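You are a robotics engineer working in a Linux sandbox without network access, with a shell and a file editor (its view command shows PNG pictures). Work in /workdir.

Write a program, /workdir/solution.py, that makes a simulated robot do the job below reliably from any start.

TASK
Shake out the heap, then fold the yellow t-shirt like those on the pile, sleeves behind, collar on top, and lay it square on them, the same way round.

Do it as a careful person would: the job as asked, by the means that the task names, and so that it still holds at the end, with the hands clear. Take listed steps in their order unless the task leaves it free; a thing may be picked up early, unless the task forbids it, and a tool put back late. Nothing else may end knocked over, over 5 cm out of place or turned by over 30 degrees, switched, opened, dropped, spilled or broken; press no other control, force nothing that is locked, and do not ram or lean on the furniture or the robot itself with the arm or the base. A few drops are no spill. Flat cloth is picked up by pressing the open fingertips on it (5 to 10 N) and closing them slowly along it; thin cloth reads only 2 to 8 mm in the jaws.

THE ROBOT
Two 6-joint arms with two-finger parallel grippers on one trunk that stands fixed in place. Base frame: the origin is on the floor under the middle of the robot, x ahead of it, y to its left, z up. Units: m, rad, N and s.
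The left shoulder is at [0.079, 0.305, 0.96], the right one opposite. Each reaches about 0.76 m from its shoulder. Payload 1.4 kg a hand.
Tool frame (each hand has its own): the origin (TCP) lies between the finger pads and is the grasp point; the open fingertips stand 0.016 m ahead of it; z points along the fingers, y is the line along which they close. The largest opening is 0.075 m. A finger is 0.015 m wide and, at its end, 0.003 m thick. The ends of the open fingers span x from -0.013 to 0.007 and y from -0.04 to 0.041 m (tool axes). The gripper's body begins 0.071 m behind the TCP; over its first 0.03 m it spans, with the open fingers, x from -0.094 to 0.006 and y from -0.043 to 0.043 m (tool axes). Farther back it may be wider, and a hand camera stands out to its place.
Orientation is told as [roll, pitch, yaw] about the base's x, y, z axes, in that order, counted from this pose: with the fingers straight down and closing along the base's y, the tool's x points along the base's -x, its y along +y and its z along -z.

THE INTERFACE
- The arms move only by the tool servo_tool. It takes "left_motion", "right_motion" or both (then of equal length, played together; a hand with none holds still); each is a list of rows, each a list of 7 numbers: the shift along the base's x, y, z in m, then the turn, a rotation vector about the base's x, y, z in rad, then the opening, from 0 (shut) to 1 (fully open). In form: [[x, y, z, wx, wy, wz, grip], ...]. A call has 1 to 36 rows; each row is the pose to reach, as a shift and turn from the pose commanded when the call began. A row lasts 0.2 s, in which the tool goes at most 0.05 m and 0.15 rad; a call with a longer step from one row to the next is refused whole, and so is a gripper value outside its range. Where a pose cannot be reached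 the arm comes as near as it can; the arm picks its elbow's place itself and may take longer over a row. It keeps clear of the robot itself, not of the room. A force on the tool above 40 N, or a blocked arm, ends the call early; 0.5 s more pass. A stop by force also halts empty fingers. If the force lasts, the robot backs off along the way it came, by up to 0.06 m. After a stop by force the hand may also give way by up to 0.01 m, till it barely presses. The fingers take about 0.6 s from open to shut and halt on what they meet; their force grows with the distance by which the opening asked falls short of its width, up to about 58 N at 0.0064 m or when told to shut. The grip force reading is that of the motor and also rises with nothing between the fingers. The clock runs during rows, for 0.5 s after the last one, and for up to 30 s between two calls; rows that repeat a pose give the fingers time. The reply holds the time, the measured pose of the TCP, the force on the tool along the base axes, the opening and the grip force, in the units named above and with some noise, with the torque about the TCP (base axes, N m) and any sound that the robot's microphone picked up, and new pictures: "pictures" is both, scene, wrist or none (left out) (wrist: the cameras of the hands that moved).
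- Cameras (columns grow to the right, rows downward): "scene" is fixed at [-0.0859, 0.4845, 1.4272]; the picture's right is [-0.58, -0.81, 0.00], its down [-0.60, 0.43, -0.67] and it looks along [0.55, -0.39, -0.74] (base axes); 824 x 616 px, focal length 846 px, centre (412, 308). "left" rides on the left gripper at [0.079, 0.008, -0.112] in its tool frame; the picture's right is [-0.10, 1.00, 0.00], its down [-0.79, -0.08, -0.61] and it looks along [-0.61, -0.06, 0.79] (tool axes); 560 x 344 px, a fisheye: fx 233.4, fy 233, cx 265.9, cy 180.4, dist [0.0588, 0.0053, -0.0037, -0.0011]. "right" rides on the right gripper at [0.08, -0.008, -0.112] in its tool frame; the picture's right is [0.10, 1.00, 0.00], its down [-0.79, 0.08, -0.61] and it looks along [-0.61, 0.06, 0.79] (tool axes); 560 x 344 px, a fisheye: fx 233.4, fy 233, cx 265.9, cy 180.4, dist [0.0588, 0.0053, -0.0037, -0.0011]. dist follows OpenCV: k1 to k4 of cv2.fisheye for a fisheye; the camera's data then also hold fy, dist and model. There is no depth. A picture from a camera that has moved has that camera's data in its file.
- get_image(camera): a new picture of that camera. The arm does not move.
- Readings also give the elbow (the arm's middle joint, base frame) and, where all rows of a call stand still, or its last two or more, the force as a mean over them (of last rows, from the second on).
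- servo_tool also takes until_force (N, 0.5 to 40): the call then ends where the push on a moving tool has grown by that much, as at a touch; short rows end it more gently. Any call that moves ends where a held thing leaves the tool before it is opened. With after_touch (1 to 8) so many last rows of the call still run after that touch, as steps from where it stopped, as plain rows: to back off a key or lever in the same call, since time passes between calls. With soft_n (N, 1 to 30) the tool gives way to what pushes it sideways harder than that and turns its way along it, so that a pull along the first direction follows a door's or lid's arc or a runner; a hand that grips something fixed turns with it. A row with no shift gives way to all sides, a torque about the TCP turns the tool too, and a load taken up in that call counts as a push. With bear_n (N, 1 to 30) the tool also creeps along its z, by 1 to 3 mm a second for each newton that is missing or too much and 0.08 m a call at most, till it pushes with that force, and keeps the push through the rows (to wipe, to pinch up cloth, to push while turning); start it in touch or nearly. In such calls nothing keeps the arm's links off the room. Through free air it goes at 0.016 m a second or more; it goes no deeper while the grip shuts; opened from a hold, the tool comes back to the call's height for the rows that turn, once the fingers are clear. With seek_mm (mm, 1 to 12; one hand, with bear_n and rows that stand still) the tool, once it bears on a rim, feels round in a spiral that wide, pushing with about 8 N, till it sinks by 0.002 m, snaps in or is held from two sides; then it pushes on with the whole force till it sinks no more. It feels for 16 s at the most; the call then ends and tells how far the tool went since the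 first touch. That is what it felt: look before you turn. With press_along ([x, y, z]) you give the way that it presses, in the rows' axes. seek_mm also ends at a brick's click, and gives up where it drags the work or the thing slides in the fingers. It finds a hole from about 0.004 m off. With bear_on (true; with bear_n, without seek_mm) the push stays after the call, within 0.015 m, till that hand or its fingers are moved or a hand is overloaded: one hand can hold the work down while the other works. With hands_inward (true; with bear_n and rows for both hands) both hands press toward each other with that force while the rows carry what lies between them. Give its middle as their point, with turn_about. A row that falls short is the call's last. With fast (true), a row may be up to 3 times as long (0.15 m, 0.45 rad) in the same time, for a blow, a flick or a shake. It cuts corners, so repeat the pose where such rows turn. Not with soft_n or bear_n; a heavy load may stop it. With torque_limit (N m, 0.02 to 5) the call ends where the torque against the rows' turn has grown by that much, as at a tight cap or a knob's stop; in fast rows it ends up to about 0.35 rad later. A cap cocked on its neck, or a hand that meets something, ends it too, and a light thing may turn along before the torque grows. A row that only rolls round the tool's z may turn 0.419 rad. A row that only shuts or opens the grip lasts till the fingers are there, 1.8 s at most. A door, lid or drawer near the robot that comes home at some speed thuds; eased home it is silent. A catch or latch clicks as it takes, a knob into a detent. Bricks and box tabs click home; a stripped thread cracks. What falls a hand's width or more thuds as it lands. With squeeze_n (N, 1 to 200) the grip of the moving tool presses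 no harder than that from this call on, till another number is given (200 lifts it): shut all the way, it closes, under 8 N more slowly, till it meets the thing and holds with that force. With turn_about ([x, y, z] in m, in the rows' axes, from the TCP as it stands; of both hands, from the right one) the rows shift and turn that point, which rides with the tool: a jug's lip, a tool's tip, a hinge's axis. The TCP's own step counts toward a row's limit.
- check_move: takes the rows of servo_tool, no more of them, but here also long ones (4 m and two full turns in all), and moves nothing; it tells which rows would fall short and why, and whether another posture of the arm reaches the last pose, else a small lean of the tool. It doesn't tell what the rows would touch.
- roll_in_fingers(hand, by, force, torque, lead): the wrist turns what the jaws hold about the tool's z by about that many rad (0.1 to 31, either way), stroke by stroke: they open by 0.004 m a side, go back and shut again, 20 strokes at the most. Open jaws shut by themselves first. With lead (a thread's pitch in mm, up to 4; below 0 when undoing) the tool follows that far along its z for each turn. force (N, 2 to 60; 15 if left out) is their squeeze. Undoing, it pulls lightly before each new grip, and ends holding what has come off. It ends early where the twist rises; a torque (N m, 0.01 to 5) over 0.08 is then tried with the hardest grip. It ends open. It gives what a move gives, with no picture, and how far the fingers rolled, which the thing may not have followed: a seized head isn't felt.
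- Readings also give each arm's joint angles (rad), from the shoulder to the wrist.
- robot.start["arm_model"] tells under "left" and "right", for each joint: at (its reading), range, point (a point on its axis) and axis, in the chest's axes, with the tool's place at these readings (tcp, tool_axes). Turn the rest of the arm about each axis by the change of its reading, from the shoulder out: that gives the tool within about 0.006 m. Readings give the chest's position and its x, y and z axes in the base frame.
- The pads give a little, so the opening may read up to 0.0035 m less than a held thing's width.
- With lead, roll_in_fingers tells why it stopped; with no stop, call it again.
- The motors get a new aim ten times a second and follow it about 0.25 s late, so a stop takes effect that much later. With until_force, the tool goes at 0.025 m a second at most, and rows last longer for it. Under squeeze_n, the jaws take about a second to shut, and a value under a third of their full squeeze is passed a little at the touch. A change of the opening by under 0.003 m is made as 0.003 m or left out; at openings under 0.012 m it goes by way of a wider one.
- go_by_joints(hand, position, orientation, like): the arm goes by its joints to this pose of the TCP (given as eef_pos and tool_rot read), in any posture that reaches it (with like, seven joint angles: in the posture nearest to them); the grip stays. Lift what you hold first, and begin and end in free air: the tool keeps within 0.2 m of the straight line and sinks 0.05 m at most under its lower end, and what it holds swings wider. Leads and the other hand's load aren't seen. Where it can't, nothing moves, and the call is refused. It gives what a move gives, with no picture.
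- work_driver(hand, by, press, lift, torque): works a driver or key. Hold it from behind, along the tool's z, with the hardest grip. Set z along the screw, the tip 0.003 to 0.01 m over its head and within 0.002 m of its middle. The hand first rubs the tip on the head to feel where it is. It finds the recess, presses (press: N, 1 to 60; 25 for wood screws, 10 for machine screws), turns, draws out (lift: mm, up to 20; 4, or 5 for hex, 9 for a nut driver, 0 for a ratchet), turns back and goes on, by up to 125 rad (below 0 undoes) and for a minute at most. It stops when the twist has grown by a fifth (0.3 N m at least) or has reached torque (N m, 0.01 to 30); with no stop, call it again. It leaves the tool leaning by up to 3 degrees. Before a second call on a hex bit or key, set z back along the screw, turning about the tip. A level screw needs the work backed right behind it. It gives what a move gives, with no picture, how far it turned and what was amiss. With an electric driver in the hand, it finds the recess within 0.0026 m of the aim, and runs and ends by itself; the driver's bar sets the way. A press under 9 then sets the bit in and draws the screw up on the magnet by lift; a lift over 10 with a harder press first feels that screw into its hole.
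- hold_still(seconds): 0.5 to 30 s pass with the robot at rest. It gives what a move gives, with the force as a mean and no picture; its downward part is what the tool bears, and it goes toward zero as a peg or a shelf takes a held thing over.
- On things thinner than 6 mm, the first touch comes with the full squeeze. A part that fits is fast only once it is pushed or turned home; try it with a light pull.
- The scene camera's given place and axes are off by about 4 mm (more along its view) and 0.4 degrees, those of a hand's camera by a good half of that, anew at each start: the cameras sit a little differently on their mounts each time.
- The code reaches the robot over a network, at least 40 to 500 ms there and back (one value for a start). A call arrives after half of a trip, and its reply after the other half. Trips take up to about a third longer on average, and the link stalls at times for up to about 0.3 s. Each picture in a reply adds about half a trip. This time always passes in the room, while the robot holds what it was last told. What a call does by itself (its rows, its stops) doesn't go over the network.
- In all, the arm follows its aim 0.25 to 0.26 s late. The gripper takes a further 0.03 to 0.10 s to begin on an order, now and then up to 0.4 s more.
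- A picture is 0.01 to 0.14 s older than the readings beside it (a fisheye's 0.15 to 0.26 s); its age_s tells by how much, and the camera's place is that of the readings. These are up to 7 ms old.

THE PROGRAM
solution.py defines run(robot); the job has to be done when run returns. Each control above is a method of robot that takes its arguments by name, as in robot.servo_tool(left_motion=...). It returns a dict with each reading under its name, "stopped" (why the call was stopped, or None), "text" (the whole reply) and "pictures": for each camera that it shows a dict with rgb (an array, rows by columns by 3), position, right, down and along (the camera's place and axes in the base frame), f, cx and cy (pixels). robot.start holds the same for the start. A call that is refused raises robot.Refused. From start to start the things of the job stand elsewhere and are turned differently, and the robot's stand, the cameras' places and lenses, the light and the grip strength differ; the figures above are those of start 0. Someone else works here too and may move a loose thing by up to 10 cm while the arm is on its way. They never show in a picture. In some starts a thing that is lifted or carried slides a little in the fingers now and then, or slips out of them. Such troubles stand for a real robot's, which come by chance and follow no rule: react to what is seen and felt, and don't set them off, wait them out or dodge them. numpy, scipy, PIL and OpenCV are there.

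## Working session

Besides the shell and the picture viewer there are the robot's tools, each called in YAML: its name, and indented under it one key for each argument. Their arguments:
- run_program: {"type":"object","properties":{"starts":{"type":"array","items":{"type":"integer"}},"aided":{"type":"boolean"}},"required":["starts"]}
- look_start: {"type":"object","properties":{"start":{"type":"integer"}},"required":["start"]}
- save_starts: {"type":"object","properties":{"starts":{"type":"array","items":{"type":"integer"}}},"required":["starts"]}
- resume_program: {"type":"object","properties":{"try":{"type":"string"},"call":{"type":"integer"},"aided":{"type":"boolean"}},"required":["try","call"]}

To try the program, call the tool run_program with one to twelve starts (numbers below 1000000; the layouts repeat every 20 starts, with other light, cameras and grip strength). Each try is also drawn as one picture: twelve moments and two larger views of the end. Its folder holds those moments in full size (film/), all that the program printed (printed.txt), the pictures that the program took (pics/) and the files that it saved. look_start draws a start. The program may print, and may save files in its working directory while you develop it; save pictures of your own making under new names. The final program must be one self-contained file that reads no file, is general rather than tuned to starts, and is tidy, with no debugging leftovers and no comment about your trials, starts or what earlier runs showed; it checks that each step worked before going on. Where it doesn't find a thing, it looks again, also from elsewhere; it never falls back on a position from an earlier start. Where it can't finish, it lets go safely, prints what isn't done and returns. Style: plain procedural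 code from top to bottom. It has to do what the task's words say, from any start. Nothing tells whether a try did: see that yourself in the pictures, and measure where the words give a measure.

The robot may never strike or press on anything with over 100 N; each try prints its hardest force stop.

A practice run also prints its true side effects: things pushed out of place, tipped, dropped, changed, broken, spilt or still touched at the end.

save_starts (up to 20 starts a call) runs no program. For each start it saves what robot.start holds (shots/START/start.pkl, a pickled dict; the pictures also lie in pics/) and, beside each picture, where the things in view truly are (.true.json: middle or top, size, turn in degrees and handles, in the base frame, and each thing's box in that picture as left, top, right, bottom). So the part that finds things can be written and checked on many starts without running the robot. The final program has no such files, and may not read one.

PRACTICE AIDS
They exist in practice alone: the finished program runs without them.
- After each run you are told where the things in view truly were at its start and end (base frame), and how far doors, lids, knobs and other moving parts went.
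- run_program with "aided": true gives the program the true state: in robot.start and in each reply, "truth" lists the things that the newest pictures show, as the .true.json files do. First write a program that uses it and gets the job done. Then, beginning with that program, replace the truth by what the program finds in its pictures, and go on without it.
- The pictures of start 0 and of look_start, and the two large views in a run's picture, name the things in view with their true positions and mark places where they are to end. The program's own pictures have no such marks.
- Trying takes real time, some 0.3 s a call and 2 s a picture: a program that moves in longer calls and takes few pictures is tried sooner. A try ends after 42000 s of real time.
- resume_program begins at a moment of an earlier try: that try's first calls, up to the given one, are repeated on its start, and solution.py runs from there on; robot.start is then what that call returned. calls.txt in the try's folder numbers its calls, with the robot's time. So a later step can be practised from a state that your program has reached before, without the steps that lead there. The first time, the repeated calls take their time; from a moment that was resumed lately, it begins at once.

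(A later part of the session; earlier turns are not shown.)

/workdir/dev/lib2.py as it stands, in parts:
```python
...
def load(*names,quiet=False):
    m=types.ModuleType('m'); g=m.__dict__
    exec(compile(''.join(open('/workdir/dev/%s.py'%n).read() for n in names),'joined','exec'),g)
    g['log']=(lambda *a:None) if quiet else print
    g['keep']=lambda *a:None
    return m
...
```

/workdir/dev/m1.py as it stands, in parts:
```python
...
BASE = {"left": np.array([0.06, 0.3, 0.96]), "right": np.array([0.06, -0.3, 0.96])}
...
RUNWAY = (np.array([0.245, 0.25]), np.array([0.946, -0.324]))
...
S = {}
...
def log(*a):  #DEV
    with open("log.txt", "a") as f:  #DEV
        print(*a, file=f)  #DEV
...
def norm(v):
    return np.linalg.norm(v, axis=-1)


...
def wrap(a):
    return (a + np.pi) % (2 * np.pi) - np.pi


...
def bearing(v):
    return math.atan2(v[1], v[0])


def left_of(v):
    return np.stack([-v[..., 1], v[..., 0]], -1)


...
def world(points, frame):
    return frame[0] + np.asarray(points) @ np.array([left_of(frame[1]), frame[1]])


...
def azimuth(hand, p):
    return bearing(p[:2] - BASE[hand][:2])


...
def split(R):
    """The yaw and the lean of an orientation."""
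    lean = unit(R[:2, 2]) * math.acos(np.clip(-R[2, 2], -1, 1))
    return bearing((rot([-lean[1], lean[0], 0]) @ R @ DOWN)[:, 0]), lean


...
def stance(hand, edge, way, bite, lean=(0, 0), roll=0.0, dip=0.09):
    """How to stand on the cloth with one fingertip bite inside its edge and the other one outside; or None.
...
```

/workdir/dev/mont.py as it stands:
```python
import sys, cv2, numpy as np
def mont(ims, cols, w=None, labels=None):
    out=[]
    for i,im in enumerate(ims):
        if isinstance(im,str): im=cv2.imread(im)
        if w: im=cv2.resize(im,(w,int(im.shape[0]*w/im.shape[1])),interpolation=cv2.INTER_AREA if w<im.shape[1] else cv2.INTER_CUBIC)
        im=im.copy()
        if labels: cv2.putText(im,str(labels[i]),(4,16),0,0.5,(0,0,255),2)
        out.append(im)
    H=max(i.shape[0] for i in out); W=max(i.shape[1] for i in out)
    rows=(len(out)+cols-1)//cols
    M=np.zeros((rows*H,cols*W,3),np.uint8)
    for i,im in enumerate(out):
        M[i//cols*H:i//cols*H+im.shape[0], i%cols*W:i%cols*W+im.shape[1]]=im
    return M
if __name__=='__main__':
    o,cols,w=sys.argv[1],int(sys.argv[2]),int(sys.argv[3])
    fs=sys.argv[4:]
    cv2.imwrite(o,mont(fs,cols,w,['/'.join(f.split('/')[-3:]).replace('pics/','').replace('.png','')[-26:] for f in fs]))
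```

View /workdir/view/a.png

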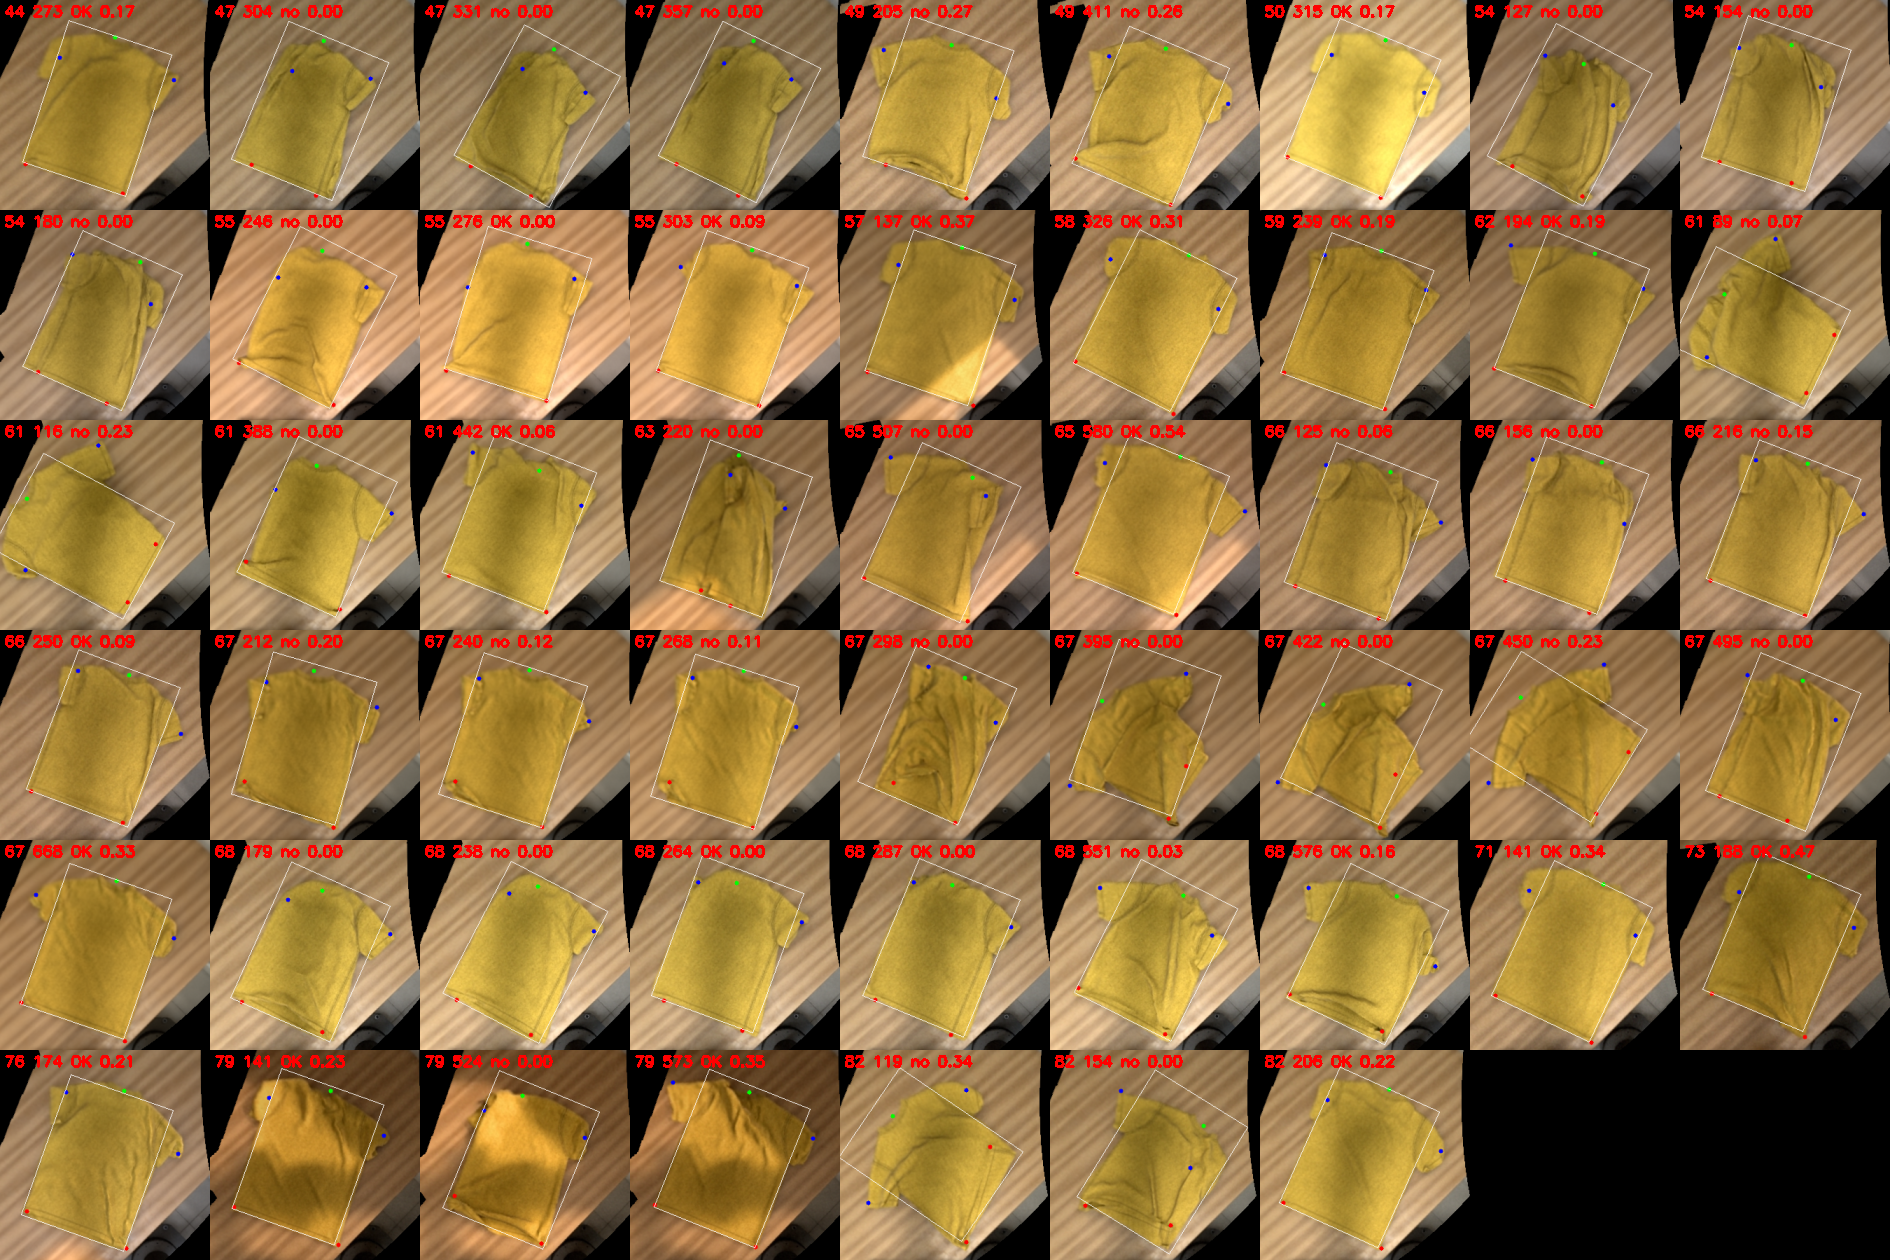

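```bash
cd /workdir; cat > /tmp/raw.py <<'EOF'
import sys,pickle,cv2,numpy as np
cols=int(sys.argv[1]); ims=[]
for f in sys.argv[2:]:
    d=pickle.load(open(f,'rb')); im=cv2.cvtColor(np.ascontiguousarray(d['cam']['rgb']),cv2.COLOR_RGB2BGR)
    if d['hand']=='scene': im=im[272:,264:]
    im=cv2.resize(im,(560,344)); cv2.putText(im,f.split('/')[-2][-2:]+' '+f.split('/')[-1][5:-4],(4,16),0,0.55,(0,0,255),2); ims.append(im)
while len(ims)%cols: ims.append(np.zeros_like(ims[0]))
cv2.imwrite('/workdir/view/a.png',np.vstack([np.hstack(ims[i:i+cols]) for i in range(0,len(ims),cols)]))
EOF
python3 /tmp/raw.py 3 runs/044_start40/shot_00[1456789]* runs/044_start40/shot_01[01245]*
```

```text
(no output)
```

View /workdir/view/a.png

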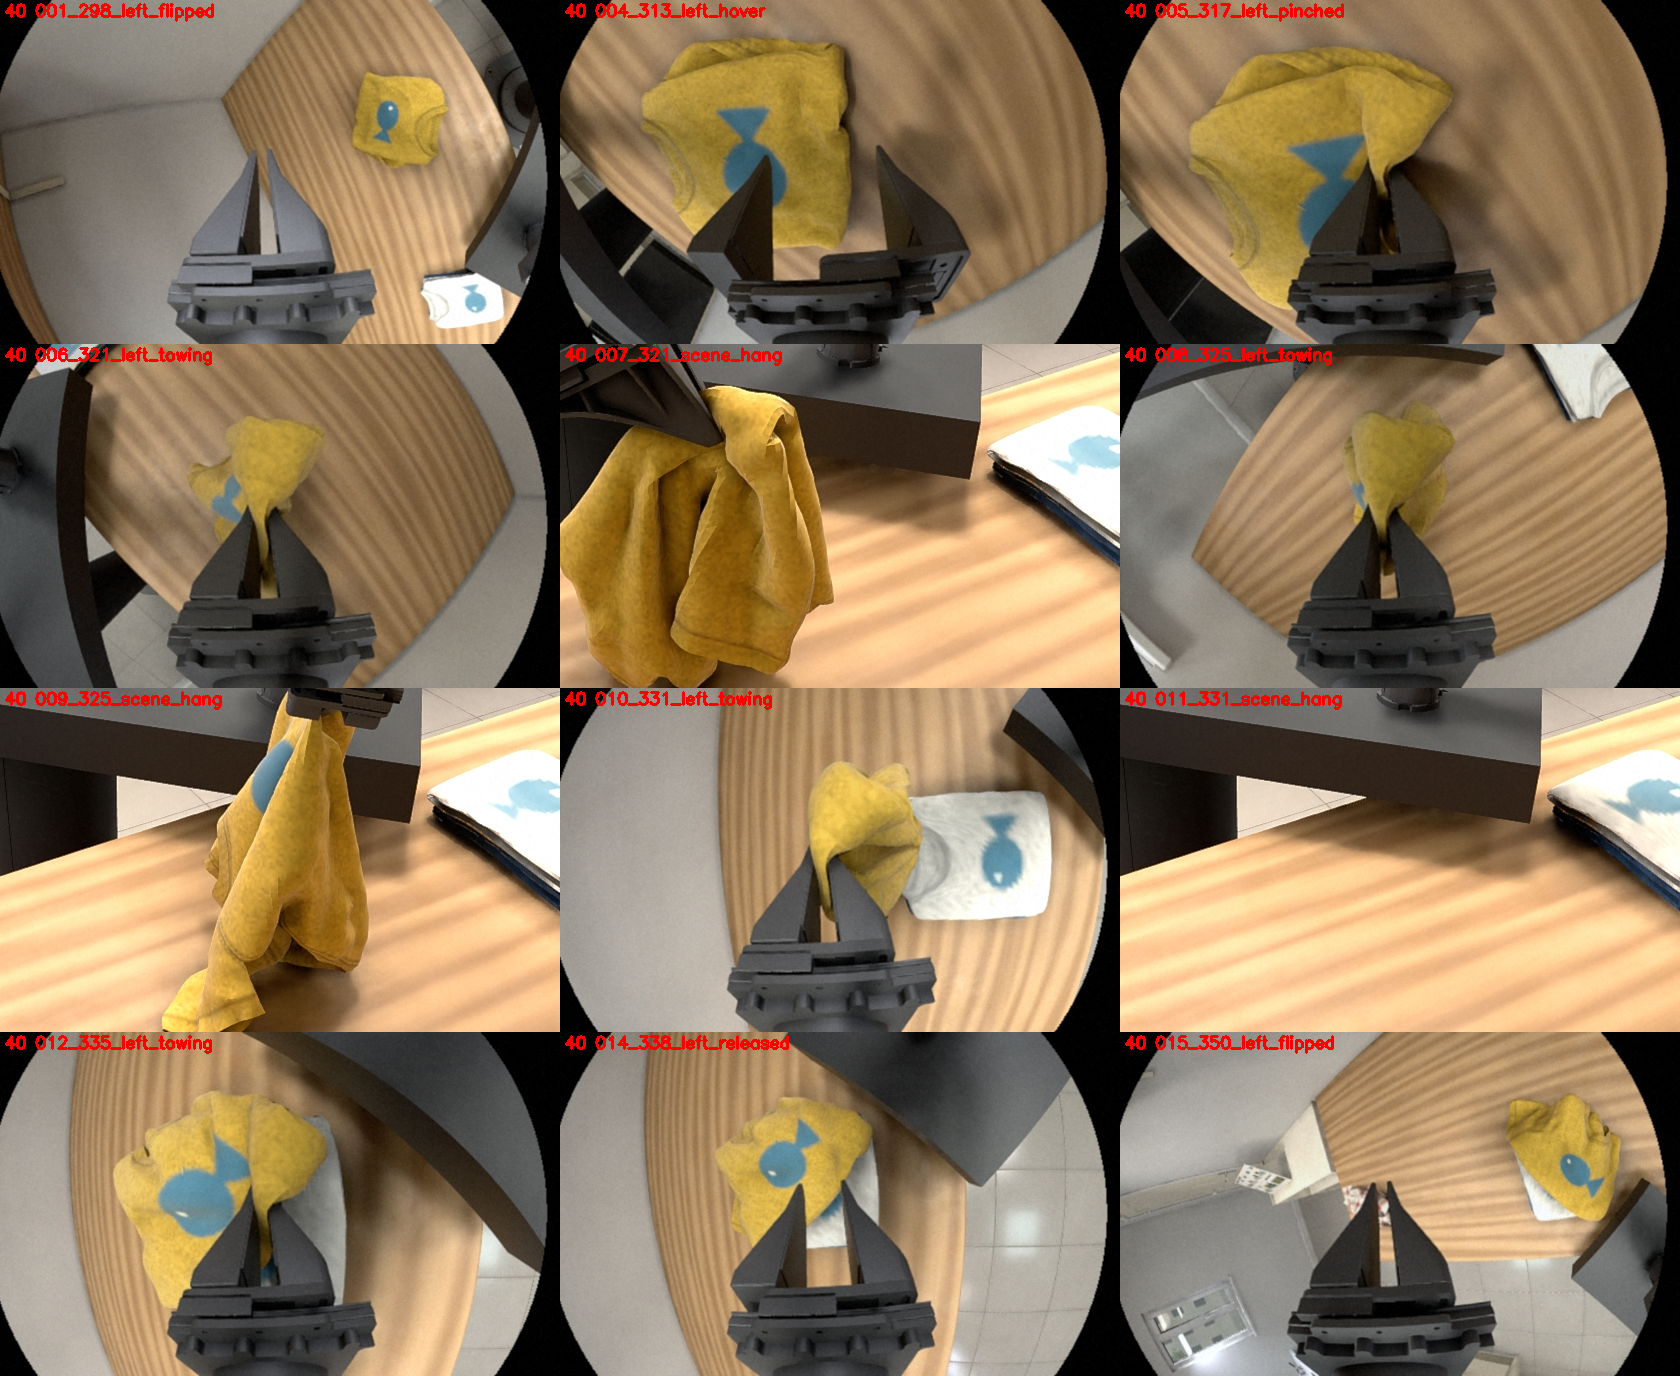

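```bash
cd /workdir; sed -n '/^def blade_poses/,/^def pat/p' dev/old/v043/m4.py; grep -n "LAUNCH\|BLADE\|RUNWAY" dev/old/v043/m1.py; sed -n '/^def stack/,/^def run/p' dev/old/v043/m4.py
```

```text
def blade_poses(keys):
    """Poses that hold the fold level along the fingers' slanted edges, as nearly as the arm allows.

    A key is the fingertips' place, the bearing of the collar and how far the fingers lean toward it.
    """
    def pose(key, change):
        way = heading(key[3])
        R = rot(at(-(key[4] + change[1]) * left_of(way), 0)) @ posed(key[3] + np.pi / 2, (change[0] - BLADE_LEAN) * left_of(way))
        return key[:3] - 0.016 * R[:, 2], R

    options = sorted(itertools.product(np.arange(0, 0.7, 0.03), np.arange(-0.6, 0.21, 0.1)), key=lambda c: 2 * c[0] + abs(c[1]))
    changes = [next((c for c in options if allowed("left", *pose(key, c), slack=0.01)), None) for key in keys]
    if None in changes:
        raise Trouble("the pile is out of reach")
    return [pose(*pair) for pair in zip(keys, gaussian_filter1d(np.array(changes), 1.5, axis=0, mode="nearest"))]


def lay_on_pile(view, folded):
    """Lifts the shirt by its fold, sets its collar on the pile's collar and lowers it about that end."""
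    log("MOVE lay")  #DEV
    goal = goal_on_pile()
    length = np.ptp(local(view["outline"], folded)[:, 1])
    hang = length + 0.005 - take_fold(view, folded, BLADE_OFFSET, 0.052, BLADE_LEAN)
    snap("left", "pinched")  #DEV
    up = [[*fingertips("left") + at(gone * folded[1], rise), bearing(folded[1]), lean]
          for gone, rise, lean in ((0, 0, 0.09), (0.02, 0.1, 0.1), (0.04, 0.16, 0.2), (0.07, 0.24, 0.3))]
    down = [[*world([-BLADE_OFFSET, length / 2 - 0.005 - part * hang * math.cos(angle)], goal),
             PILE_Z + part * hang * math.sin(angle), bearing(goal[1]), 0.4]
            for part, angle in ((1.15, 1.62), (1, 1.57), (0.93, 1.15), (0.93, 0.75), (0.97, 0.4), (1, 0.15))]
    for keys in map(np.array, (up, up[-1:] + down[:1], down)):
        steps = np.vstack([np.linspace(a, b, math.ceil(norm(b[:3] - a[:3]) / 0.012) + 1)[1:] for a, b in zip(keys, keys[1:])])
        move_held(into_rows({"left": [S["origin"]["left"]] + blade_poses(steps)}, 0, 0.026), rest=1)
        snap("left", "towing")  #DEV
    release(["left"], opening=0.025, sweep=-0.02 * goal[1])
    snap("left", "released")  #DEV
    pat(goal, length)


def pat(frame, length):
53:RUNWAY = (np.array([0.245, 0.25]), np.array([0.946, -0.324]))
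54:LAUNCH = (np.array([0.35, 0.46]), np.array([1.0, 0.0]))
55:BLADE_LEAN, BLADE_OFFSET = 0.56, 0.028
def stack(leeway):
    """Turns the folded shirt round and lays it on the pile. Gives its misfit there."""
    view, folded = bring_to_launch(leeway)
    above = find_pile()
    lay_on_pile(view, folded)
    pile = pile_in(above)
    return misfit(overview("flipped", PILE_Z + 0.015, spin_for(pile[0])), pile)


def run(robot):
```

```bash
cd /workdir; sed -n '/^def turn_face_up/,/^def misfit/p' dev/old/v042/m4.py | grep -v "#DEV" | sed -n '20,200p'; grep -n "LAUNCH\|BLADE\|RUNWAY" dev/old/v042/m1.py; sed -n '/^def stack/,/^def run/p' dev/old/v042/m4.py
```

```text
# ---------------------------------------------------------------- stacking

def pile_in(cam):
    return find_folded(read_view([cam], PILE_Z - 0.01), "pale")


def find_pile():
    """Finds the pile from above, then measures its place from close by. Gives the picture from above."""
    for spin in (1.7, 2.1, 1.3, 0.9, 1.7):
        cam = look(spin, "pile")
        pile = pile_in(cam)
        if pile and abs(spin - spin_for(pile[0])) > 0.3:
            cam = look(spin_for(pile[0]), "pile")
            pile = pile_in(cam)
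        if not pile:
            continue
        hover = pose_at("left", at(pile[0] - 0.04 * pile[1], PILE_Z + 0.08), bearing(pile[1]) + np.pi / 2)
        if bearing(pile[1]) > 0.79:
            hover = blade_poses([np.array([*world([0.05, 0], pile), PILE_Z + 0.06, bearing(pile[1]), 0.2])])[0]
        play({"left": swing("left", hover, 0.1)}, rest=2)
        close = colours(from_above(picture("left", "pileclose"), PILE_Z - 0.008))
        score, S["pile"] = fit_folded((close["pale"] | close["blue"]) * 1.0 - close["wood"], [pile], 0.04)
        if score > 0.3:
            return cam
    raise Trouble("the pile is not to be seen")


def tow_path(start, way, pile, trail):
    """The fingers' path and the shirt's heading that bring it round to lie straight before the pile's collar.

    The shirt follows like a trailer with its axle trail behind the fingers.
    """
    count, first = 70, bearing(way)
    last = first + 2 + wrap(bearing(-pile[1]) - first - 2)
    goal = world([0, FOLDED_LENGTH / 2 + 0.07], pile)

    def unroll(x):
        angles = np.interp(np.linspace(0, 1, count), np.linspace(0, 1, len(x)), [first, *x[1:]])
        ways = heading(angles)
        return start + (np.cumsum(ways, 0) - way) * x[0] / (count - 1) + trail * (ways - way), angles

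    def faults(x):
        path, angles = unroll(x)
        flank = [path + ahead * heading(angles) + 0.1 * left_of(heading(angles)) for ahead in (0.03, -0.06, -0.15)]
        return np.concatenate([
            200 * (path[-1] - goal), [x[0], 10 * (angles[-1] - last)],
            0.15 * np.diff(angles) / math.sqrt(x[0] / count),
            40 * np.maximum(norm(path - BASE["left"][:2]) - 0.63, 0),
            20 * np.maximum(0.02 - off_pile(np.vstack(flank), pile), 0)])

    guess = [1.3 * norm(goal - start) + 0.1, *np.linspace(first, last, 16)[1:]]
    return unroll(least_squares(faults, guess, bounds=([0.02] + [-np.inf] * 15, np.inf)).x)


def tow(way, pile):
    """Draws the held shirt flat over the table until it lies before the pile's collar."""
    carry({"left": ([], lifted("left", measured("left"), 0.022))}, 0.012)
    path, angles = tow_path(fingertips("left")[:2], way, pile, 0.11 if holds("left", 0.0051) else 0.135)
    poses, extra = [S["origin"]["left"]], np.zeros(2)
    yaws = split(poses[0][1])[0] + angles - angles[0]
    for xy, yaw, lean in list(zip(path, yaws, -TOW_LEAN * left_of(heading(angles))))[1:]:
        p, R = pose_at("left", at(xy, TABLE_Z + 0.038), yaw, lean + 0.7 * extra)
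        poses.append((p - 0.016 * (UP + R[:, 2]), R))
        extra = split(R)[1] - lean
    move_held(into_rows({"left": poses}, 0, 0.035), rest=1)


def set_down(pile, length):
    """Draws the shirt steeply up the pile's edge, so that it does not drag the pile along, and lowers it about its tail.

    length is how far the tail lies behind the fingers.
    """
    arc = [(length - slack) * heading(angle) for slack, angle in ((0.06, 0.8), (0.014, 0.76), (0.011, 0.56), (0.006, 0.35), (-0.002, 0.15))]
    R = posed(split(measured("left")[1])[0], TOW_LEAN * left_of(pile[1]))
    places = [at(world([0, FOLDED_LENGTH / 2 - gone], pile), PILE_Z + height) - 0.016 * R[:, 2]
              for gone, height in [(-0.035, 0.055), (0, 0.073), *arc]]
    while not allowed("left", places[-1], R) and norm(places[-1] - places[-2]) > 0.02:
        places[-1] = places[-1] + 0.002 * at(pile[1], 0.5)
    carry({"left": (places[:-1], pose_at("left", places[-1], *split(R), slack=0))}, 0.03)
    release(["left"], opening=0.025, sweep=-0.025 * pile[1] * allowed("left", places[-1] - at(0.03 * pile[1], 0), R))


def goal_on_pile():
    """The pile's frame, moved a little if the shirt's corner would come to lie against the beam."""
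    gap = world([-FOLDED_WIDTH / 2, -FOLDED_LENGTH / 2], S["pile"])[1] - BEAM[1][1]
    return S["pile"][0] + [0, np.clip(0.01 - gap, 0, 0.008)], S["pile"][1]


def tow_on_pile(view, folded):
    goal, length = goal_on_pile(), np.ptp(local(view["outline"], folded)[:, 1])
    bite = take_fold(view, folded, 0, 0.052, -TOW_LEAN)
    tow(-folded[1], goal)
    set_down(goal, (FOLDED_LENGTH + length) / 2 + 0.011 - bite)
    pat(goal, length)


def launch_path(start, way):
    """The fingers' path and the shirt's heading that bring it round to the launch place.

    The shirt follows like a trailer with its axle 0.135 behind the fingers.
    """
    count, first = 60, bearing(way)
    last = first + 2 + wrap(bearing(-LAUNCH[1]) - first - 2)

    def unroll(x):
        angles = np.interp(np.linspace(0, 1, count), np.linspace(0, 1, len(x)), [first, *x[1:]])
        ways = heading(angles)
        return start + (np.cumsum(ways, 0) - way) * x[0] / (count - 1) + 0.135 * (ways - way), angles

    def faults(x):
        path, angles = unroll(x)
        return np.concatenate([200 * (path[-1] - LAUNCH[0]), [x[0], 10 * (angles[-1] - last)],
                               0.15 * np.diff(angles) / math.sqrt(x[0] / count),
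                               40 * np.maximum(norm(path - BASE["left"][:2]) - 0.6, 0)])

    guess = [1.3 * norm(LAUNCH[0] - start) + 0.1, *np.linspace(first, last, 12)[1:]]
    return unroll(least_squares(faults, guess, bounds=([0.02] + [-np.inf] * 11, np.inf)).x)


def take_fold(view, folded, offset, bite, lean):
    """Pinches the fold so far to the right of its middle, the fingers leaning to the right."""
    across = np.mean(near_sides(view, folded)) - offset
    edge, way = world([across, ends_at(view, folded, across)[0]], folded), folded[1]
    roll = wrap(bearing(way) + np.pi / 2 - azimuth("left", edge))
    return pinch(view, {"left": (edge, way)}, bite, {"left": -lean * left_of(way)}, {"left": roll}, doubt=0.02)


def turn_round(view, folded):
    """Draws the folded shirt flat over the table to the launch place, where its collar points away from the robot."""
    take_fold(view, folded, 0, 0.03, -0.2)
    carry({"left": ([], lifted("left", measured("left"), 0.022))}, 0.012)
    path, angles = launch_path(fingertips("left")[:2], -folded[1])
    poses, extra = [S["origin"]["left"]], np.zeros(2)
    yaws = split(poses[0][1])[0] + angles - angles[0]
    for xy, yaw, lean in list(zip(path, yaws, -0.3 * left_of(heading(angles))))[1:]:
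        p, R = pose_at("left", at(xy, TABLE_Z + 0.038), yaw, lean + 0.7 * extra)
        poses.append((p - 0.016 * (UP + R[:, 2]), R))
        extra = split(R)[1] - lean
    move_held(into_rows({"left": poses}, 0, 0.035), rest=1)
    release(["left"], opening=0.025, sweep=-0.025 * LAUNCH[1])


def blade_poses(keys):
    """Poses that hold the fold level along the fingers' slanted edges, as nearly as the arm allows.

    A key is the fingertips' place, the bearing of the collar and how far the fingers lean toward it.
    """
    def pose(key, change):
        way = heading(key[3])
        R = rot(at(-(key[4] + change[1]) * left_of(way), 0)) @ posed(key[3] + np.pi / 2, (change[0] - BLADE_LEAN) * left_of(way))
        return key[:3] - 0.016 * R[:, 2], R

    options = sorted(itertools.product(np.arange(0, 0.7, 0.03), np.arange(-0.6, 0.21, 0.1)), key=lambda c: 2 * c[0] + abs(c[1]))
    changes = [next((c for c in options if allowed("left", *pose(key, c), slack=0.01)), None) for key in keys]
    if None in changes:
        raise Trouble("the pile is out of reach")
    return [pose(*pair) for pair in zip(keys, gaussian_filter1d(np.array(changes), 1.5, axis=0, mode="nearest"))]


def lay_on_pile(view, folded):
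    """Lifts the shirt by its fold, sets its collar on the pile's collar and lowers it about that end."""
    goal = goal_on_pile()
    length = np.ptp(local(view["outline"], folded)[:, 1])
    hang = length + 0.005 - take_fold(view, folded, BLADE_OFFSET, 0.052, BLADE_LEAN)
    up = [[*fingertips("left") + at(gone * folded[1], rise), bearing(folded[1]), lean]
          for gone, rise, lean in ((0, 0, 0.09), (0.02, 0.1, 0.1), (0.04, 0.16, 0.2), (0.07, 0.24, 0.3))]
    down = [[*world([-BLADE_OFFSET, length / 2 - part * hang * math.cos(angle)], goal),
             PILE_Z + part * hang * math.sin(angle), bearing(goal[1]), 0.4]
            for part, angle in ((1.15, 1.62), (1, 1.57), (0.93, 1.15), (0.93, 0.75), (0.97, 0.4), (1, 0.15))]
    for keys in map(np.array, (up, up[-1:] + down[:1], down)):
        steps = np.vstack([np.linspace(a, b, math.ceil(norm(b[:3] - a[:3]) / 0.012) + 1)[1:] for a, b in zip(keys, keys[1:])])
        move_held(into_rows({"left": [S["origin"]["left"]] + blade_poses(steps)}, 0, 0.026), rest=1)
    release(["left"], opening=0.025, sweep=-0.02 * goal[1])
    pat(goal, length)


def pat(frame, length):
    """Presses the fold flat where the fingers have curled it up."""
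    rows, pose = [], S["origin"]["left"]
    for across in (0, -0.055, 0.055):
        low = pose_at("left", at(world([across, 0.025 - length / 2], frame), PILE_Z + 0.026), bearing(frame[1]) + np.pi / 2)
50:RUNWAY = (np.array([0.245, 0.25]), np.array([0.946, -0.324]))
52:LAUNCH = (np.array([0.35, 0.46]), np.array([1.0, 0.0]))
53:BLADE_LEAN, BLADE_OFFSET = 0.56, 0.028
def stack(leeway):
    """Turns the folded shirt round, lays it on the pile and checks how it lies there."""
    collar, spin = np.pi - 0.3, 0.0
    above = find_pile()
    for _ in range(4):
        view = overview("flipped", TABLE_Z + 0.015, spin)
        folded = find_folded(view, "yellow", collar + np.arange(-1, 1.01, 0.1))
        if not folded:
            raise Trouble("the folded shirt does not show its front")
        log("CHECK", *reaches(view, folded))  #DEV
        if bearing(S["pile"][1]) < 0.79:
            tow_on_pile(view, folded)
            break
        if folded[1] @ LAUNCH[1] > 0.85 and norm(local(folded[0], LAUNCH) - [0, 0.09]) < 0.08:
            lay_on_pile(view, folded)
            break
        try:
            turn_round(view, folded)
        except Trouble as trouble:
            print("While turning the shirt round:", trouble)
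            log("TROUBLE", trouble)  #DEV
            let_go()
        collar, spin = split(measured("left")[1])[0] - np.pi / 2, 0.6
    else:
        raise Trouble("the folded shirt would not turn round")
    pile = pile_in(above)
    worst = misfit(overview("flipped", PILE_Z + 0.015, spin_for(pile[0])), pile)
    log("MISFIT %.2f" % worst)  #DEV
    if worst > leeway and S["reply"]["t"] < 340:
        raise Trouble("the shirt does not lie neatly on the pile")


def run(robot):
```

```bash
cd /workdir; for r in 042_start44 042_start50 042_start55 042_start57 042_start58 043_start65 043_start66 043_start67 043_start73 043_start79 043_start82; do echo == $r; awk '/MOVE lay/{f=1} f&&/SNAP.*(pinched|towing|released)/{print} /FINAL/{print; f=0}' runs/$r/log.txt | cut -c1-190 | head -7 | grep -v pinched; done; ls runs | grep start40
```

```text
== 042_start44
SNAP 60 towing left [[0.445, 0.5, 0.823], [0.452, 0.43, 0.844], [0.451, 0.427, 0.885], [0.434, 0.471, 0.856]] [0.478, 0.436, 0.797] 0.1 1.02
SNAP 61 towing left [[0.1, 0.738, 0.84], [0.161, 0.714, 0.86], [0.165, 0.712, 0.903], [0.118, 0.714, 0.874]] [0.167, 0.737, 0.814] 0.1 1.038
SNAP 62 towing left [[0.075, 0.672, 0.785], [0.138, 0.61, 0.789], [0.129, 0.592, 0.802], [0.086, 0.626, 0.79]] [0.153, 0.695, 0.783] 0.26 0.852
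SNAP 63 released left [[0.075, 0.672, 0.785], [0.138, 0.61, 0.789], [0.129, 0.592, 0.802], [0.086, 0.626, 0.79]] [0.153, 0.694, 0.783] 0.29 0.832
FINAL sizes [-0.009  0.008] edges [-0.007 -0.     0.003  0.007] out [0.003 0.005 0.006 0.004] turn -0.07 print -0.005 {'name': 'yellow t-shirt', 'centre': [0.079, 0.578, 0.799], 'corners': [
== 042_start50
SNAP 65 towing left [[0.473, 0.522, 0.807], [0.477, 0.4, 0.829], [0.439, 0.436, 0.854], [0.464, 0.5, 0.875]] [0.495, 0.442, 0.813] 0.11 1.016
SNAP 66 towing left [[0.091, 0.727, 0.806], [0.18, 0.645, 0.828], [0.134, 0.64, 0.856], [0.106, 0.702, 0.876]] [0.167, 0.683, 0.814] 0.1 1.019
SNAP 67 towing left [[0.066, 0.713, 0.789], [0.142, 0.6, 0.786], [0.104, 0.587, 0.787], [0.052, 0.637, 0.796]] [0.138, 0.644, 0.782] 0.25 0.833
SNAP 68 released left [[0.065, 0.713, 0.787], [0.144, 0.599, 0.786], [0.105, 0.587, 0.787], [0.053, 0.637, 0.795]] [0.139, 0.644, 0.781] 0.27 0.819
FINAL sizes [-0.014 -0.02 ] edges [-0.003 -0.009  0.015 -0.032] out [0.007 0.007 0.008 0.006] turn -0.08 print -0.008 {'name': 'yellow t-shirt', 'centre': [0.048, 0.581, 0.797], 'corners': [
== 042_start55
SNAP 62 towing left [[0.432, 0.476, 0.838], [0.462, 0.44, 0.84], [0.477, 0.483, 0.888], [0.472, 0.46, 0.843]] [0.479, 0.463, 0.806] 0.11 1.021
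SNAP 63 towing left [[0.067, 0.761, 0.831], [0.11, 0.77, 0.833], [0.08, 0.804, 0.882], [0.099, 0.792, 0.84]] [0.099, 0.797, 0.801] 0.1 1.014
SNAP 64 towing left [[0.053, 0.721, 0.788], [0.09, 0.705, 0.791], [0.04, 0.701, 0.81], [0.075, 0.716, 0.8]] [0.091, 0.754, 0.779] 0.27 0.833
SNAP 65 released left [[0.053, 0.721, 0.788], [0.091, 0.705, 0.791], [0.04, 0.701, 0.811], [0.075, 0.717, 0.8]] [0.092, 0.753, 0.78] 0.29 0.819
FINAL sizes [ 0.013 -0.01 ] edges [-0.002  0.014  0.009 -0.016] out [0.008 0.008 0.005 0.004] turn -0.07 print 0.001 {'name': 'yellow t-shirt', 'centre': [0.031, 0.656, 0.795], 'corners': [[
== 042_start57
SNAP 44 towing left [[0.451, 0.547, 0.819], [0.452, 0.438, 0.794], [0.443, 0.463, 0.889], [0.435, 0.501, 0.864]] [0.48, 0.465, 0.809] 0.11 1.016
SNAP 45 towing left [[0.018, 0.734, 0.817], [0.118, 0.689, 0.794], [0.092, 0.69, 0.888], [0.052, 0.698, 0.863]] [0.105, 0.722, 0.809] 0.1 1.015
SNAP 46 towing left [[0.018, 0.704, 0.788], [0.126, 0.669, 0.784], [0.062, 0.602, 0.796], [0.031, 0.647, 0.79]] [0.102, 0.668, 0.784] 0.24 0.832
SNAP 47 released left [[0.018, 0.704, 0.786], [0.126, 0.668, 0.782], [0.062, 0.603, 0.796], [0.031, 0.647, 0.79]] [0.103, 0.669, 0.783] 0.26 0.82
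FINAL sizes [-0.009 -0.016] edges [ 0.003 -0.016  0.017 -0.033] out [0.003 0.009 0.012 0.001] turn 0.04 print -0.012 {'name': 'yellow t-shirt', 'centre': [0.045, 0.584, 0.795], 'corners': [[
== 042_start58
SNAP 72 towing left [[0.46, 0.511, 0.802], [0.476, 0.414, 0.802], [0.462, 0.469, 0.846], [0.449, 0.514, 0.89]] [0.488, 0.458, 0.807] 0.09 1.013
SNAP 73 towing left [[0.044, 0.761, 0.81], [0.13, 0.727, 0.811], [0.083, 0.742, 0.855], [0.036, 0.752, 0.897]] [0.106, 0.758, 0.818] 0.09 1.02
SNAP 74 towing left [[0.034, 0.738, 0.788], [0.118, 0.691, 0.787], [0.055, 0.683, 0.79], [-0.011, 0.666, 0.79]] [0.085, 0.709, 0.788] 0.24 0.838
SNAP 75 released left [[0.034, 0.738, 0.787], [0.118, 0.691, 0.786], [0.056, 0.684, 0.789], [-0.011, 0.666, 0.79]] [0.086, 0.71, 0.786] 0.26 0.818
FINAL sizes [-0.004 -0.011] edges [ 0.009 -0.014  0.006 -0.015] out [0.005 0.01  0.012 0.002] turn 0.06 print -0.007 {'name': 'yellow t-shirt', 'centre': [0.023, 0.626, 0.795], 'corners': [[
== 043_start65
SNAP 103 towing left [[0.458, 0.471, 0.819], [0.472, 0.383, 0.782], [0.458, 0.431, 0.887], [0.446, 0.426, 0.872]] [0.499, 0.447, 0.84] 0.1 1.017
SNAP 104 towing left [[0.027, 0.742, 0.83], [0.102, 0.708, 0.776], [0.063, 0.704, 0.888], [0.058, 0.696, 0.873]] [0.065, 0.753, 0.847] 0.1 1.033
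SNAP 105 towing left [[0.002, 0.715, 0.787], [0.109, 0.677, 0.805], [0.003, 0.656, 0.792], [0.014, 0.652, 0.787]] [0.028, 0.713, 0.807] 0.22 0.838
SNAP 106 released left [[0.002, 0.715, 0.787], [0.109, 0.678, 0.804], [0.002, 0.656, 0.792], [0.014, 0.652, 0.787]] [0.028, 0.715, 0.806] 0.24 0.823
FINAL sizes [-0.008  0.003] edges [ 0.029 -0.04   0.012  0.006] out [0.004 0.008 0.016 0.002] turn 0.20 print 0.012
== 043_start66
SNAP 52 towing left [[0.449, 0.515, 0.861], [0.444, 0.444, 0.845], [0.472, 0.467, 0.834], [0.47, 0.472, 0.879]] [0.483, 0.502, 0.799] 0.12 1.026
SNAP 53 towing left [[0.023, 0.77, 0.872], [0.085, 0.735, 0.858], [0.075, 0.77, 0.847], [0.07, 0.77, 0.891]] [0.048, 0.791, 0.812] 0.11 1.036
SNAP 54 towing left [[-0.012, 0.671, 0.788], [0.057, 0.652, 0.783], [0.046, 0.69, 0.79], [0.028, 0.655, 0.793]] [0.042, 0.75, 0.783] 0.3 0.842
SNAP 55 released left [[-0.013, 0.671, 0.788], [0.057, 0.652, 0.783], [0.043, 0.689, 0.788], [0.027, 0.655, 0.793]] [0.039, 0.748, 0.783] 0.33 0.834
FINAL sizes [0.021 0.026] edges [0.015 0.006 0.009 0.017] out [0.003 0.002 0.013 0.005] turn -0.01 print 0.004
== 043_start67
SNAP 111 towing left [[0.434, 0.476, 0.83], [0.473, 0.425, 0.826], [0.476, 0.486, 0.879], [0.45, 0.458, 0.888]] [0.488, 0.473, 0.809] 0.11 1.017
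SNAP 112 towing left [[0.12, 0.726, 0.828], [0.179, 0.712, 0.821], [0.145, 0.756, 0.881], [0.143, 0.717, 0.886]] [0.163, 0.761, 0.811] 0.11 1.015
SNAP 113 towing left [[0.1, 0.707, 0.792], [0.148, 0.652, 0.79], [0.079, 0.692, 0.817], [0.078, 0.669, 0.791]] [0.135, 0.718, 0.783] 0.25 0.829
SNAP 114 released left [[0.1, 0.708, 0.791], [0.148, 0.652, 0.789], [0.08, 0.694, 0.818], [0.078, 0.669, 0.791]] [0.135, 0.718, 0.783] 0.27 0.824
FINAL sizes [ 0.001 -0.004] edges [ 0.016 -0.016 -0.003 -0.002] out [0.002 0.006 0.008 0.002] turn 0.00 print 0.016
== 043_start73
SNAP 55 towing left [[0.466, 0.531, 0.786], [0.476, 0.424, 0.822], [0.465, 0.46, 0.893], [0.44, 0.464, 0.84]] [0.497, 0.452, 0.801] 0.11 1.013
SNAP 56 towing left [[0.053, 0.819, 0.837], [0.14, 0.757, 0.852], [0.117, 0.761, 0.93], [0.09, 0.75, 0.878]] [0.131, 0.789, 0.838] 0.12 1.052
SNAP 57 towing left [[-0.016, 0.758, 0.742], [0.097, 0.687, 0.791], [0.019, 0.672, 0.808], [0.016, 0.687, 0.785]] [0.098, 0.742, 0.783] 0.23 0.841
SNAP 58 released left [[-0.016, 0.758, 0.742], [0.097, 0.688, 0.79], [0.019, 0.672, 0.808], [0.016, 0.688, 0.785]] [0.098, 0.743, 0.783] 0.25 0.83
FINAL sizes [0.001 0.012] edges [ 0.037 -0.031  0.009  0.008] out [0.012 0.003 0.013 0.003] turn 0.10 print 0.006
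== 043_start79
SNAP 45 towing left [[0.435, 0.481, 0.83], [0.452, 0.418, 0.817], [0.45, 0.423, 0.867], [0.442, 0.453, 0.838]] [0.476, 0.429, 0.8] 0.1 1.016
SNAP 46 towing left [[0.11, 0.664, 0.864], [0.153, 0.62, 0.833], [0.151, 0.613, 0.885], [0.128, 0.642, 0.866]] [0.172, 0.652, 0.825] 0.11 1.055
SNAP 47 towing left [[0.021, 0.632, 0.783], [0.085, 0.572, 0.786], [0.053, 0.575, 0.796], [0.039, 0.609, 0.782]] [0.126, 0.622, 0.783] 0.24 0.837
SNAP 48 released left [[0.021, 0.632, 0.783], [0.085, 0.572, 0.786], [0.052, 0.575, 0.796], [0.039, 0.609, 0.782]] [0.125, 0.622, 0.783] 0.26 0.831
FINAL sizes [0.003 0.007] edges [ 0.03  -0.027 -0.004  0.022] out [0.007 0.014 0.006 0.004] turn 0.22 print -0.001
== 043_start82
SNAP 48 towing left [[0.442, 0.512, 0.815], [0.432, 0.424, 0.845], [0.442, 0.433, 0.845], [0.448, 0.453, 0.861]] [0.471, 0.469, 0.8] 0.1 1.024
SNAP 49 towing left [[0.043, 0.712, 0.826], [0.105, 0.651, 0.85], [0.105, 0.662, 0.851], [0.094, 0.679, 0.868]] [0.091, 0.707, 0.81] 0.1 1.034
SNAP 50 towing left [[0.01, 0.676, 0.786], [0.056, 0.593, 0.79], [0.062, 0.6, 0.785], [0.031, 0.613, 0.793]] [0.073, 0.67, 0.783] 0.27 0.837
SNAP 51 released left [[0.01, 0.676, 0.786], [0.057, 0.594, 0.79], [0.062, 0.6, 0.785], [0.032, 0.613, 0.793]] [0.073, 0.671, 0.783] 0.3 0.822
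FINAL sizes [0.023 0.039] edges [ 0.026 -0.001  0.012  0.026] out [0.005 0.022 0.009 0.041] turn 0.03 print 0.001
028_start40
029_start40
031_start40
032_start40
033_start40
034_start40
035_start40
036_start40
037_start40
038_start40
039_start40
040_start40
041_start40
044_start40
```

```bash
cd /workdir; cat dev/lib2.py | head -40; cat > /tmp/t60.py <<'EOF'
import sys,glob,re; sys.path.insert(0,'/workdir'); sys.path.insert(0,'/workdir/dev')
import numpy as np, solution as m
m.S['pile']=None
L=[]
for f in sorted(glob.glob('/workdir/runs/04[234]_*/log.txt')):
    t=open(f).read()
    for mm in re.finditer(r'MOVE flip.*?FOLDED yellow \(array\(\[(.*?)\]\), array\(\[(.*?)\]\)\)',t,re.S):
        o,d=[np.array([float(x) for x in g.split(',')]) for g in mm.groups()]
        L.append((f.split('/')[-2],o,d))
L.append(('40',np.array([0.44,0.214]),np.array([-0.994,-0.113])))
for n,o,d in L:
    out=[]
    for back in (0,0.015,0.03,0.045):
        oo=o-back*m.RUNWAY[1]
        edge=m.world([-m.BLADE_OFFSET,-0.112],(oo,d))
        roll=m.wrap(m.bearing(d)+np.pi/2-m.azimuth('left',edge))
        p,R,axis,op=m.stance('left',edge,d,0.052,-m.BLADE_LEAN*m.left_of(d),roll)
        out.append('%.2f/%.1f/%.3f'%(-m.split(R)[1]@m.left_of(d), m.wrap(m.bearing(axis)-m.bearing(d)),op))
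    edge=m.world([-m.BLADE_OFFSET,-0.112],(o,d))
    print(n,o,'%.2f'%m.wrap(m.bearing(-d)),'r %.3f'%m.norm(edge-m.BASE['left'][:2]),out)
EOF
python3 /tmp/t60.py
```

```text
import sys,glob,pickle,numpy as np,cv2,types
sys.path.insert(0,'/workdir/dev')
from mont import mont
def load(*names,quiet=False):
    m=types.ModuleType('m'); g=m.__dict__
    exec(compile(''.join(open('/workdir/dev/%s.py'%n).read() for n in names),'joined','exec'),g)
    g['log']=(lambda *a:None) if quiet else print
    g['keep']=lambda *a:None
    return m
def shot(f): return pickle.load(open(f,'rb'))
def cam_of(m,d):
    """runs the program's own picture() on a saved shot"""
    h=d['hand']; p,R=d['pose']
    class Rb:
        def get_image(s,camera): return dict(pictures={h:d['cam']})
    m.S.update(robot=Rb(),reply={h+'_eef_pos':p,h+'_tool_rot':m.Rotation.from_matrix(R@m.DOWN).as_euler('xyz'),h+'_opening':d['opening']})
    cam=m.picture(h)
    if 'weight' in d: m.S.update(weight=d['weight'],evidence=d['evidence'])
    else: m.S.update(weight=np.eye(3)*400,evidence=400*cam['axes'].T@d.get('turn',np.zeros(3)))
    return cam
def crop(im,x0=0.1,x1=0.85,y0=-0.1,y1=0.7,scale=1.0):
    i=lambda v:int(round((v+0.25)/0.002))
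    im=np.ascontiguousarray(im[max(0,i(y0)):i(y1),max(0,i(x0)):i(x1)].swapaxes(0,1)[::-1,::-1])
    return cv2.resize(im,None,fx=scale,fy=scale,interpolation=cv2.INTER_AREA if scale<1 else cv2.INTER_LINEAR) if scale!=1 else im
def px(xy): return tuple(int(round((v+0.25)/0.002)) for v in xy[:2])
def truth_of(d,name='yellow'):
    for t in d.get('truth') or []:
        if name in t['name']: return t
def name(f): return f.split('/')[-2][4:]+' '+f.split('/')[-1][5:-4].replace('_left','').replace('_right','R')
def box(m,im,frame,hw,w0,w1,col):
    cv2.polylines(im,[np.int32([px(m.world(q,frame)) for q in ((hw,w0),(hw,w1),(-hw,w1),(-hw,w0))])],True,col,1)
042_start44 [0.405 0.189] -0.29 r 0.475 ['0.56/0.0/0.070', '0.56/0.0/0.070', '0.56/0.0/0.070', '0.56/0.0/0.070']
042_start49 [0.424 0.194] -0.28 r 0.492 ['0.56/0.0/0.070', '0.56/0.0/0.070', '0.56/0.0/0.070', '0.56/0.0/0.070']
042_start50 [0.41  0.199] -0.27 r 0.477 ['0.56/0.0/0.070', '0.56/0.0/0.070', '0.56/0.0/0.070', '0.56/0.0/0.070']
042_start55 [0.42  0.191] -0.29 r 0.489 ['0.56/0.0/0.070', '0.56/0.0/0.070', '0.56/0.0/0.070', '0.56/0.0/0.070']
042_start57 [0.415 0.179] -0.28 r 0.487 ['0.56/0.0/0.070', '0.56/0.0/0.070', '0.56/0.0/0.070', '0.56/0.0/0.070']
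042_start58 [0.416 0.208] -0.37 r 0.482 ['0.56/0.0/0.070', '0.56/0.0/0.070', '0.56/0.0/0.070', '0.56/0.0/0.070']
042_start59 [0.408 0.199] -0.25 r 0.474 ['0.56/0.0/0.070', '0.56/0.0/0.070', '0.56/0.0/0.070', '0.56/0.0/0.070']
043_start65 [0.432 0.192] -0.22 r 0.499 ['0.57/-0.1/0.070', '0.56/0.0/0.070', '0.56/0.0/0.070', '0.56/0.0/0.070']
043_start66 [0.419 0.183] -0.24 r 0.489 ['0.49/0.0/0.070', '0.56/0.0/0.070', '0.56/0.0/0.070', '0.56/0.0/0.070']
043_start67 [0.409 0.193] -0.24 r 0.476 ['0.56/0.0/0.070', '0.56/0.0/0.070', '0.56/0.0/0.070', '0.56/0.0/0.070']
043_start68 [0.425 0.203] -0.42 r 0.493 ['0.56/0.0/0.070', '0.56/0.0/0.070', '0.56/0.0/0.070', '0.56/0.0/0.070']
043_start71 [0.431 0.192] -0.16 r 0.496 ['0.50/-0.1/0.070', '0.49/0.0/0.070', '0.56/0.0/0.070', '0.56/0.0/0.070']
043_start73 [0.412 0.19 ] -0.24 r 0.480 ['0.56/0.0/0.070', '0.56/0.0/0.070', '0.56/0.0/0.070', '0.56/0.0/0.070']
043_start76 [0.411 0.189] -0.24 r 0.479 ['0.56/0.0/0.070', '0.56/0.0/0.070', '0.56/0.0/0.070', '0.56/0.0/0.070']
043_start79 [0.403 0.195] -0.14 r 0.467 ['0.56/0.0/0.070', '0.56/0.0/0.070', '0.56/0.0/0.070', '0.56/0.0/0.070']
043_start79 [0.405 0.194] -0.25 r 0.473 ['0.56/0.0/0.070', '0.56/0.0/0.070', '0.56/0.0/0.070', '0.56/0.0/0.070']
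043_start82 [0.42  0.201] -0.37 r 0.488 ['0.56/0.0/0.070', '0.56/0.0/0.070', '0.56/0.0/0.070', '0.56/0.0/0.070']
40 [0.44  0.214] 0.11 r 0.490 ['0.07/0.0/0.070', '0.28/0.0/0.070', '0.49/0.0/0.070', '0.56/0.0/0.070']
```

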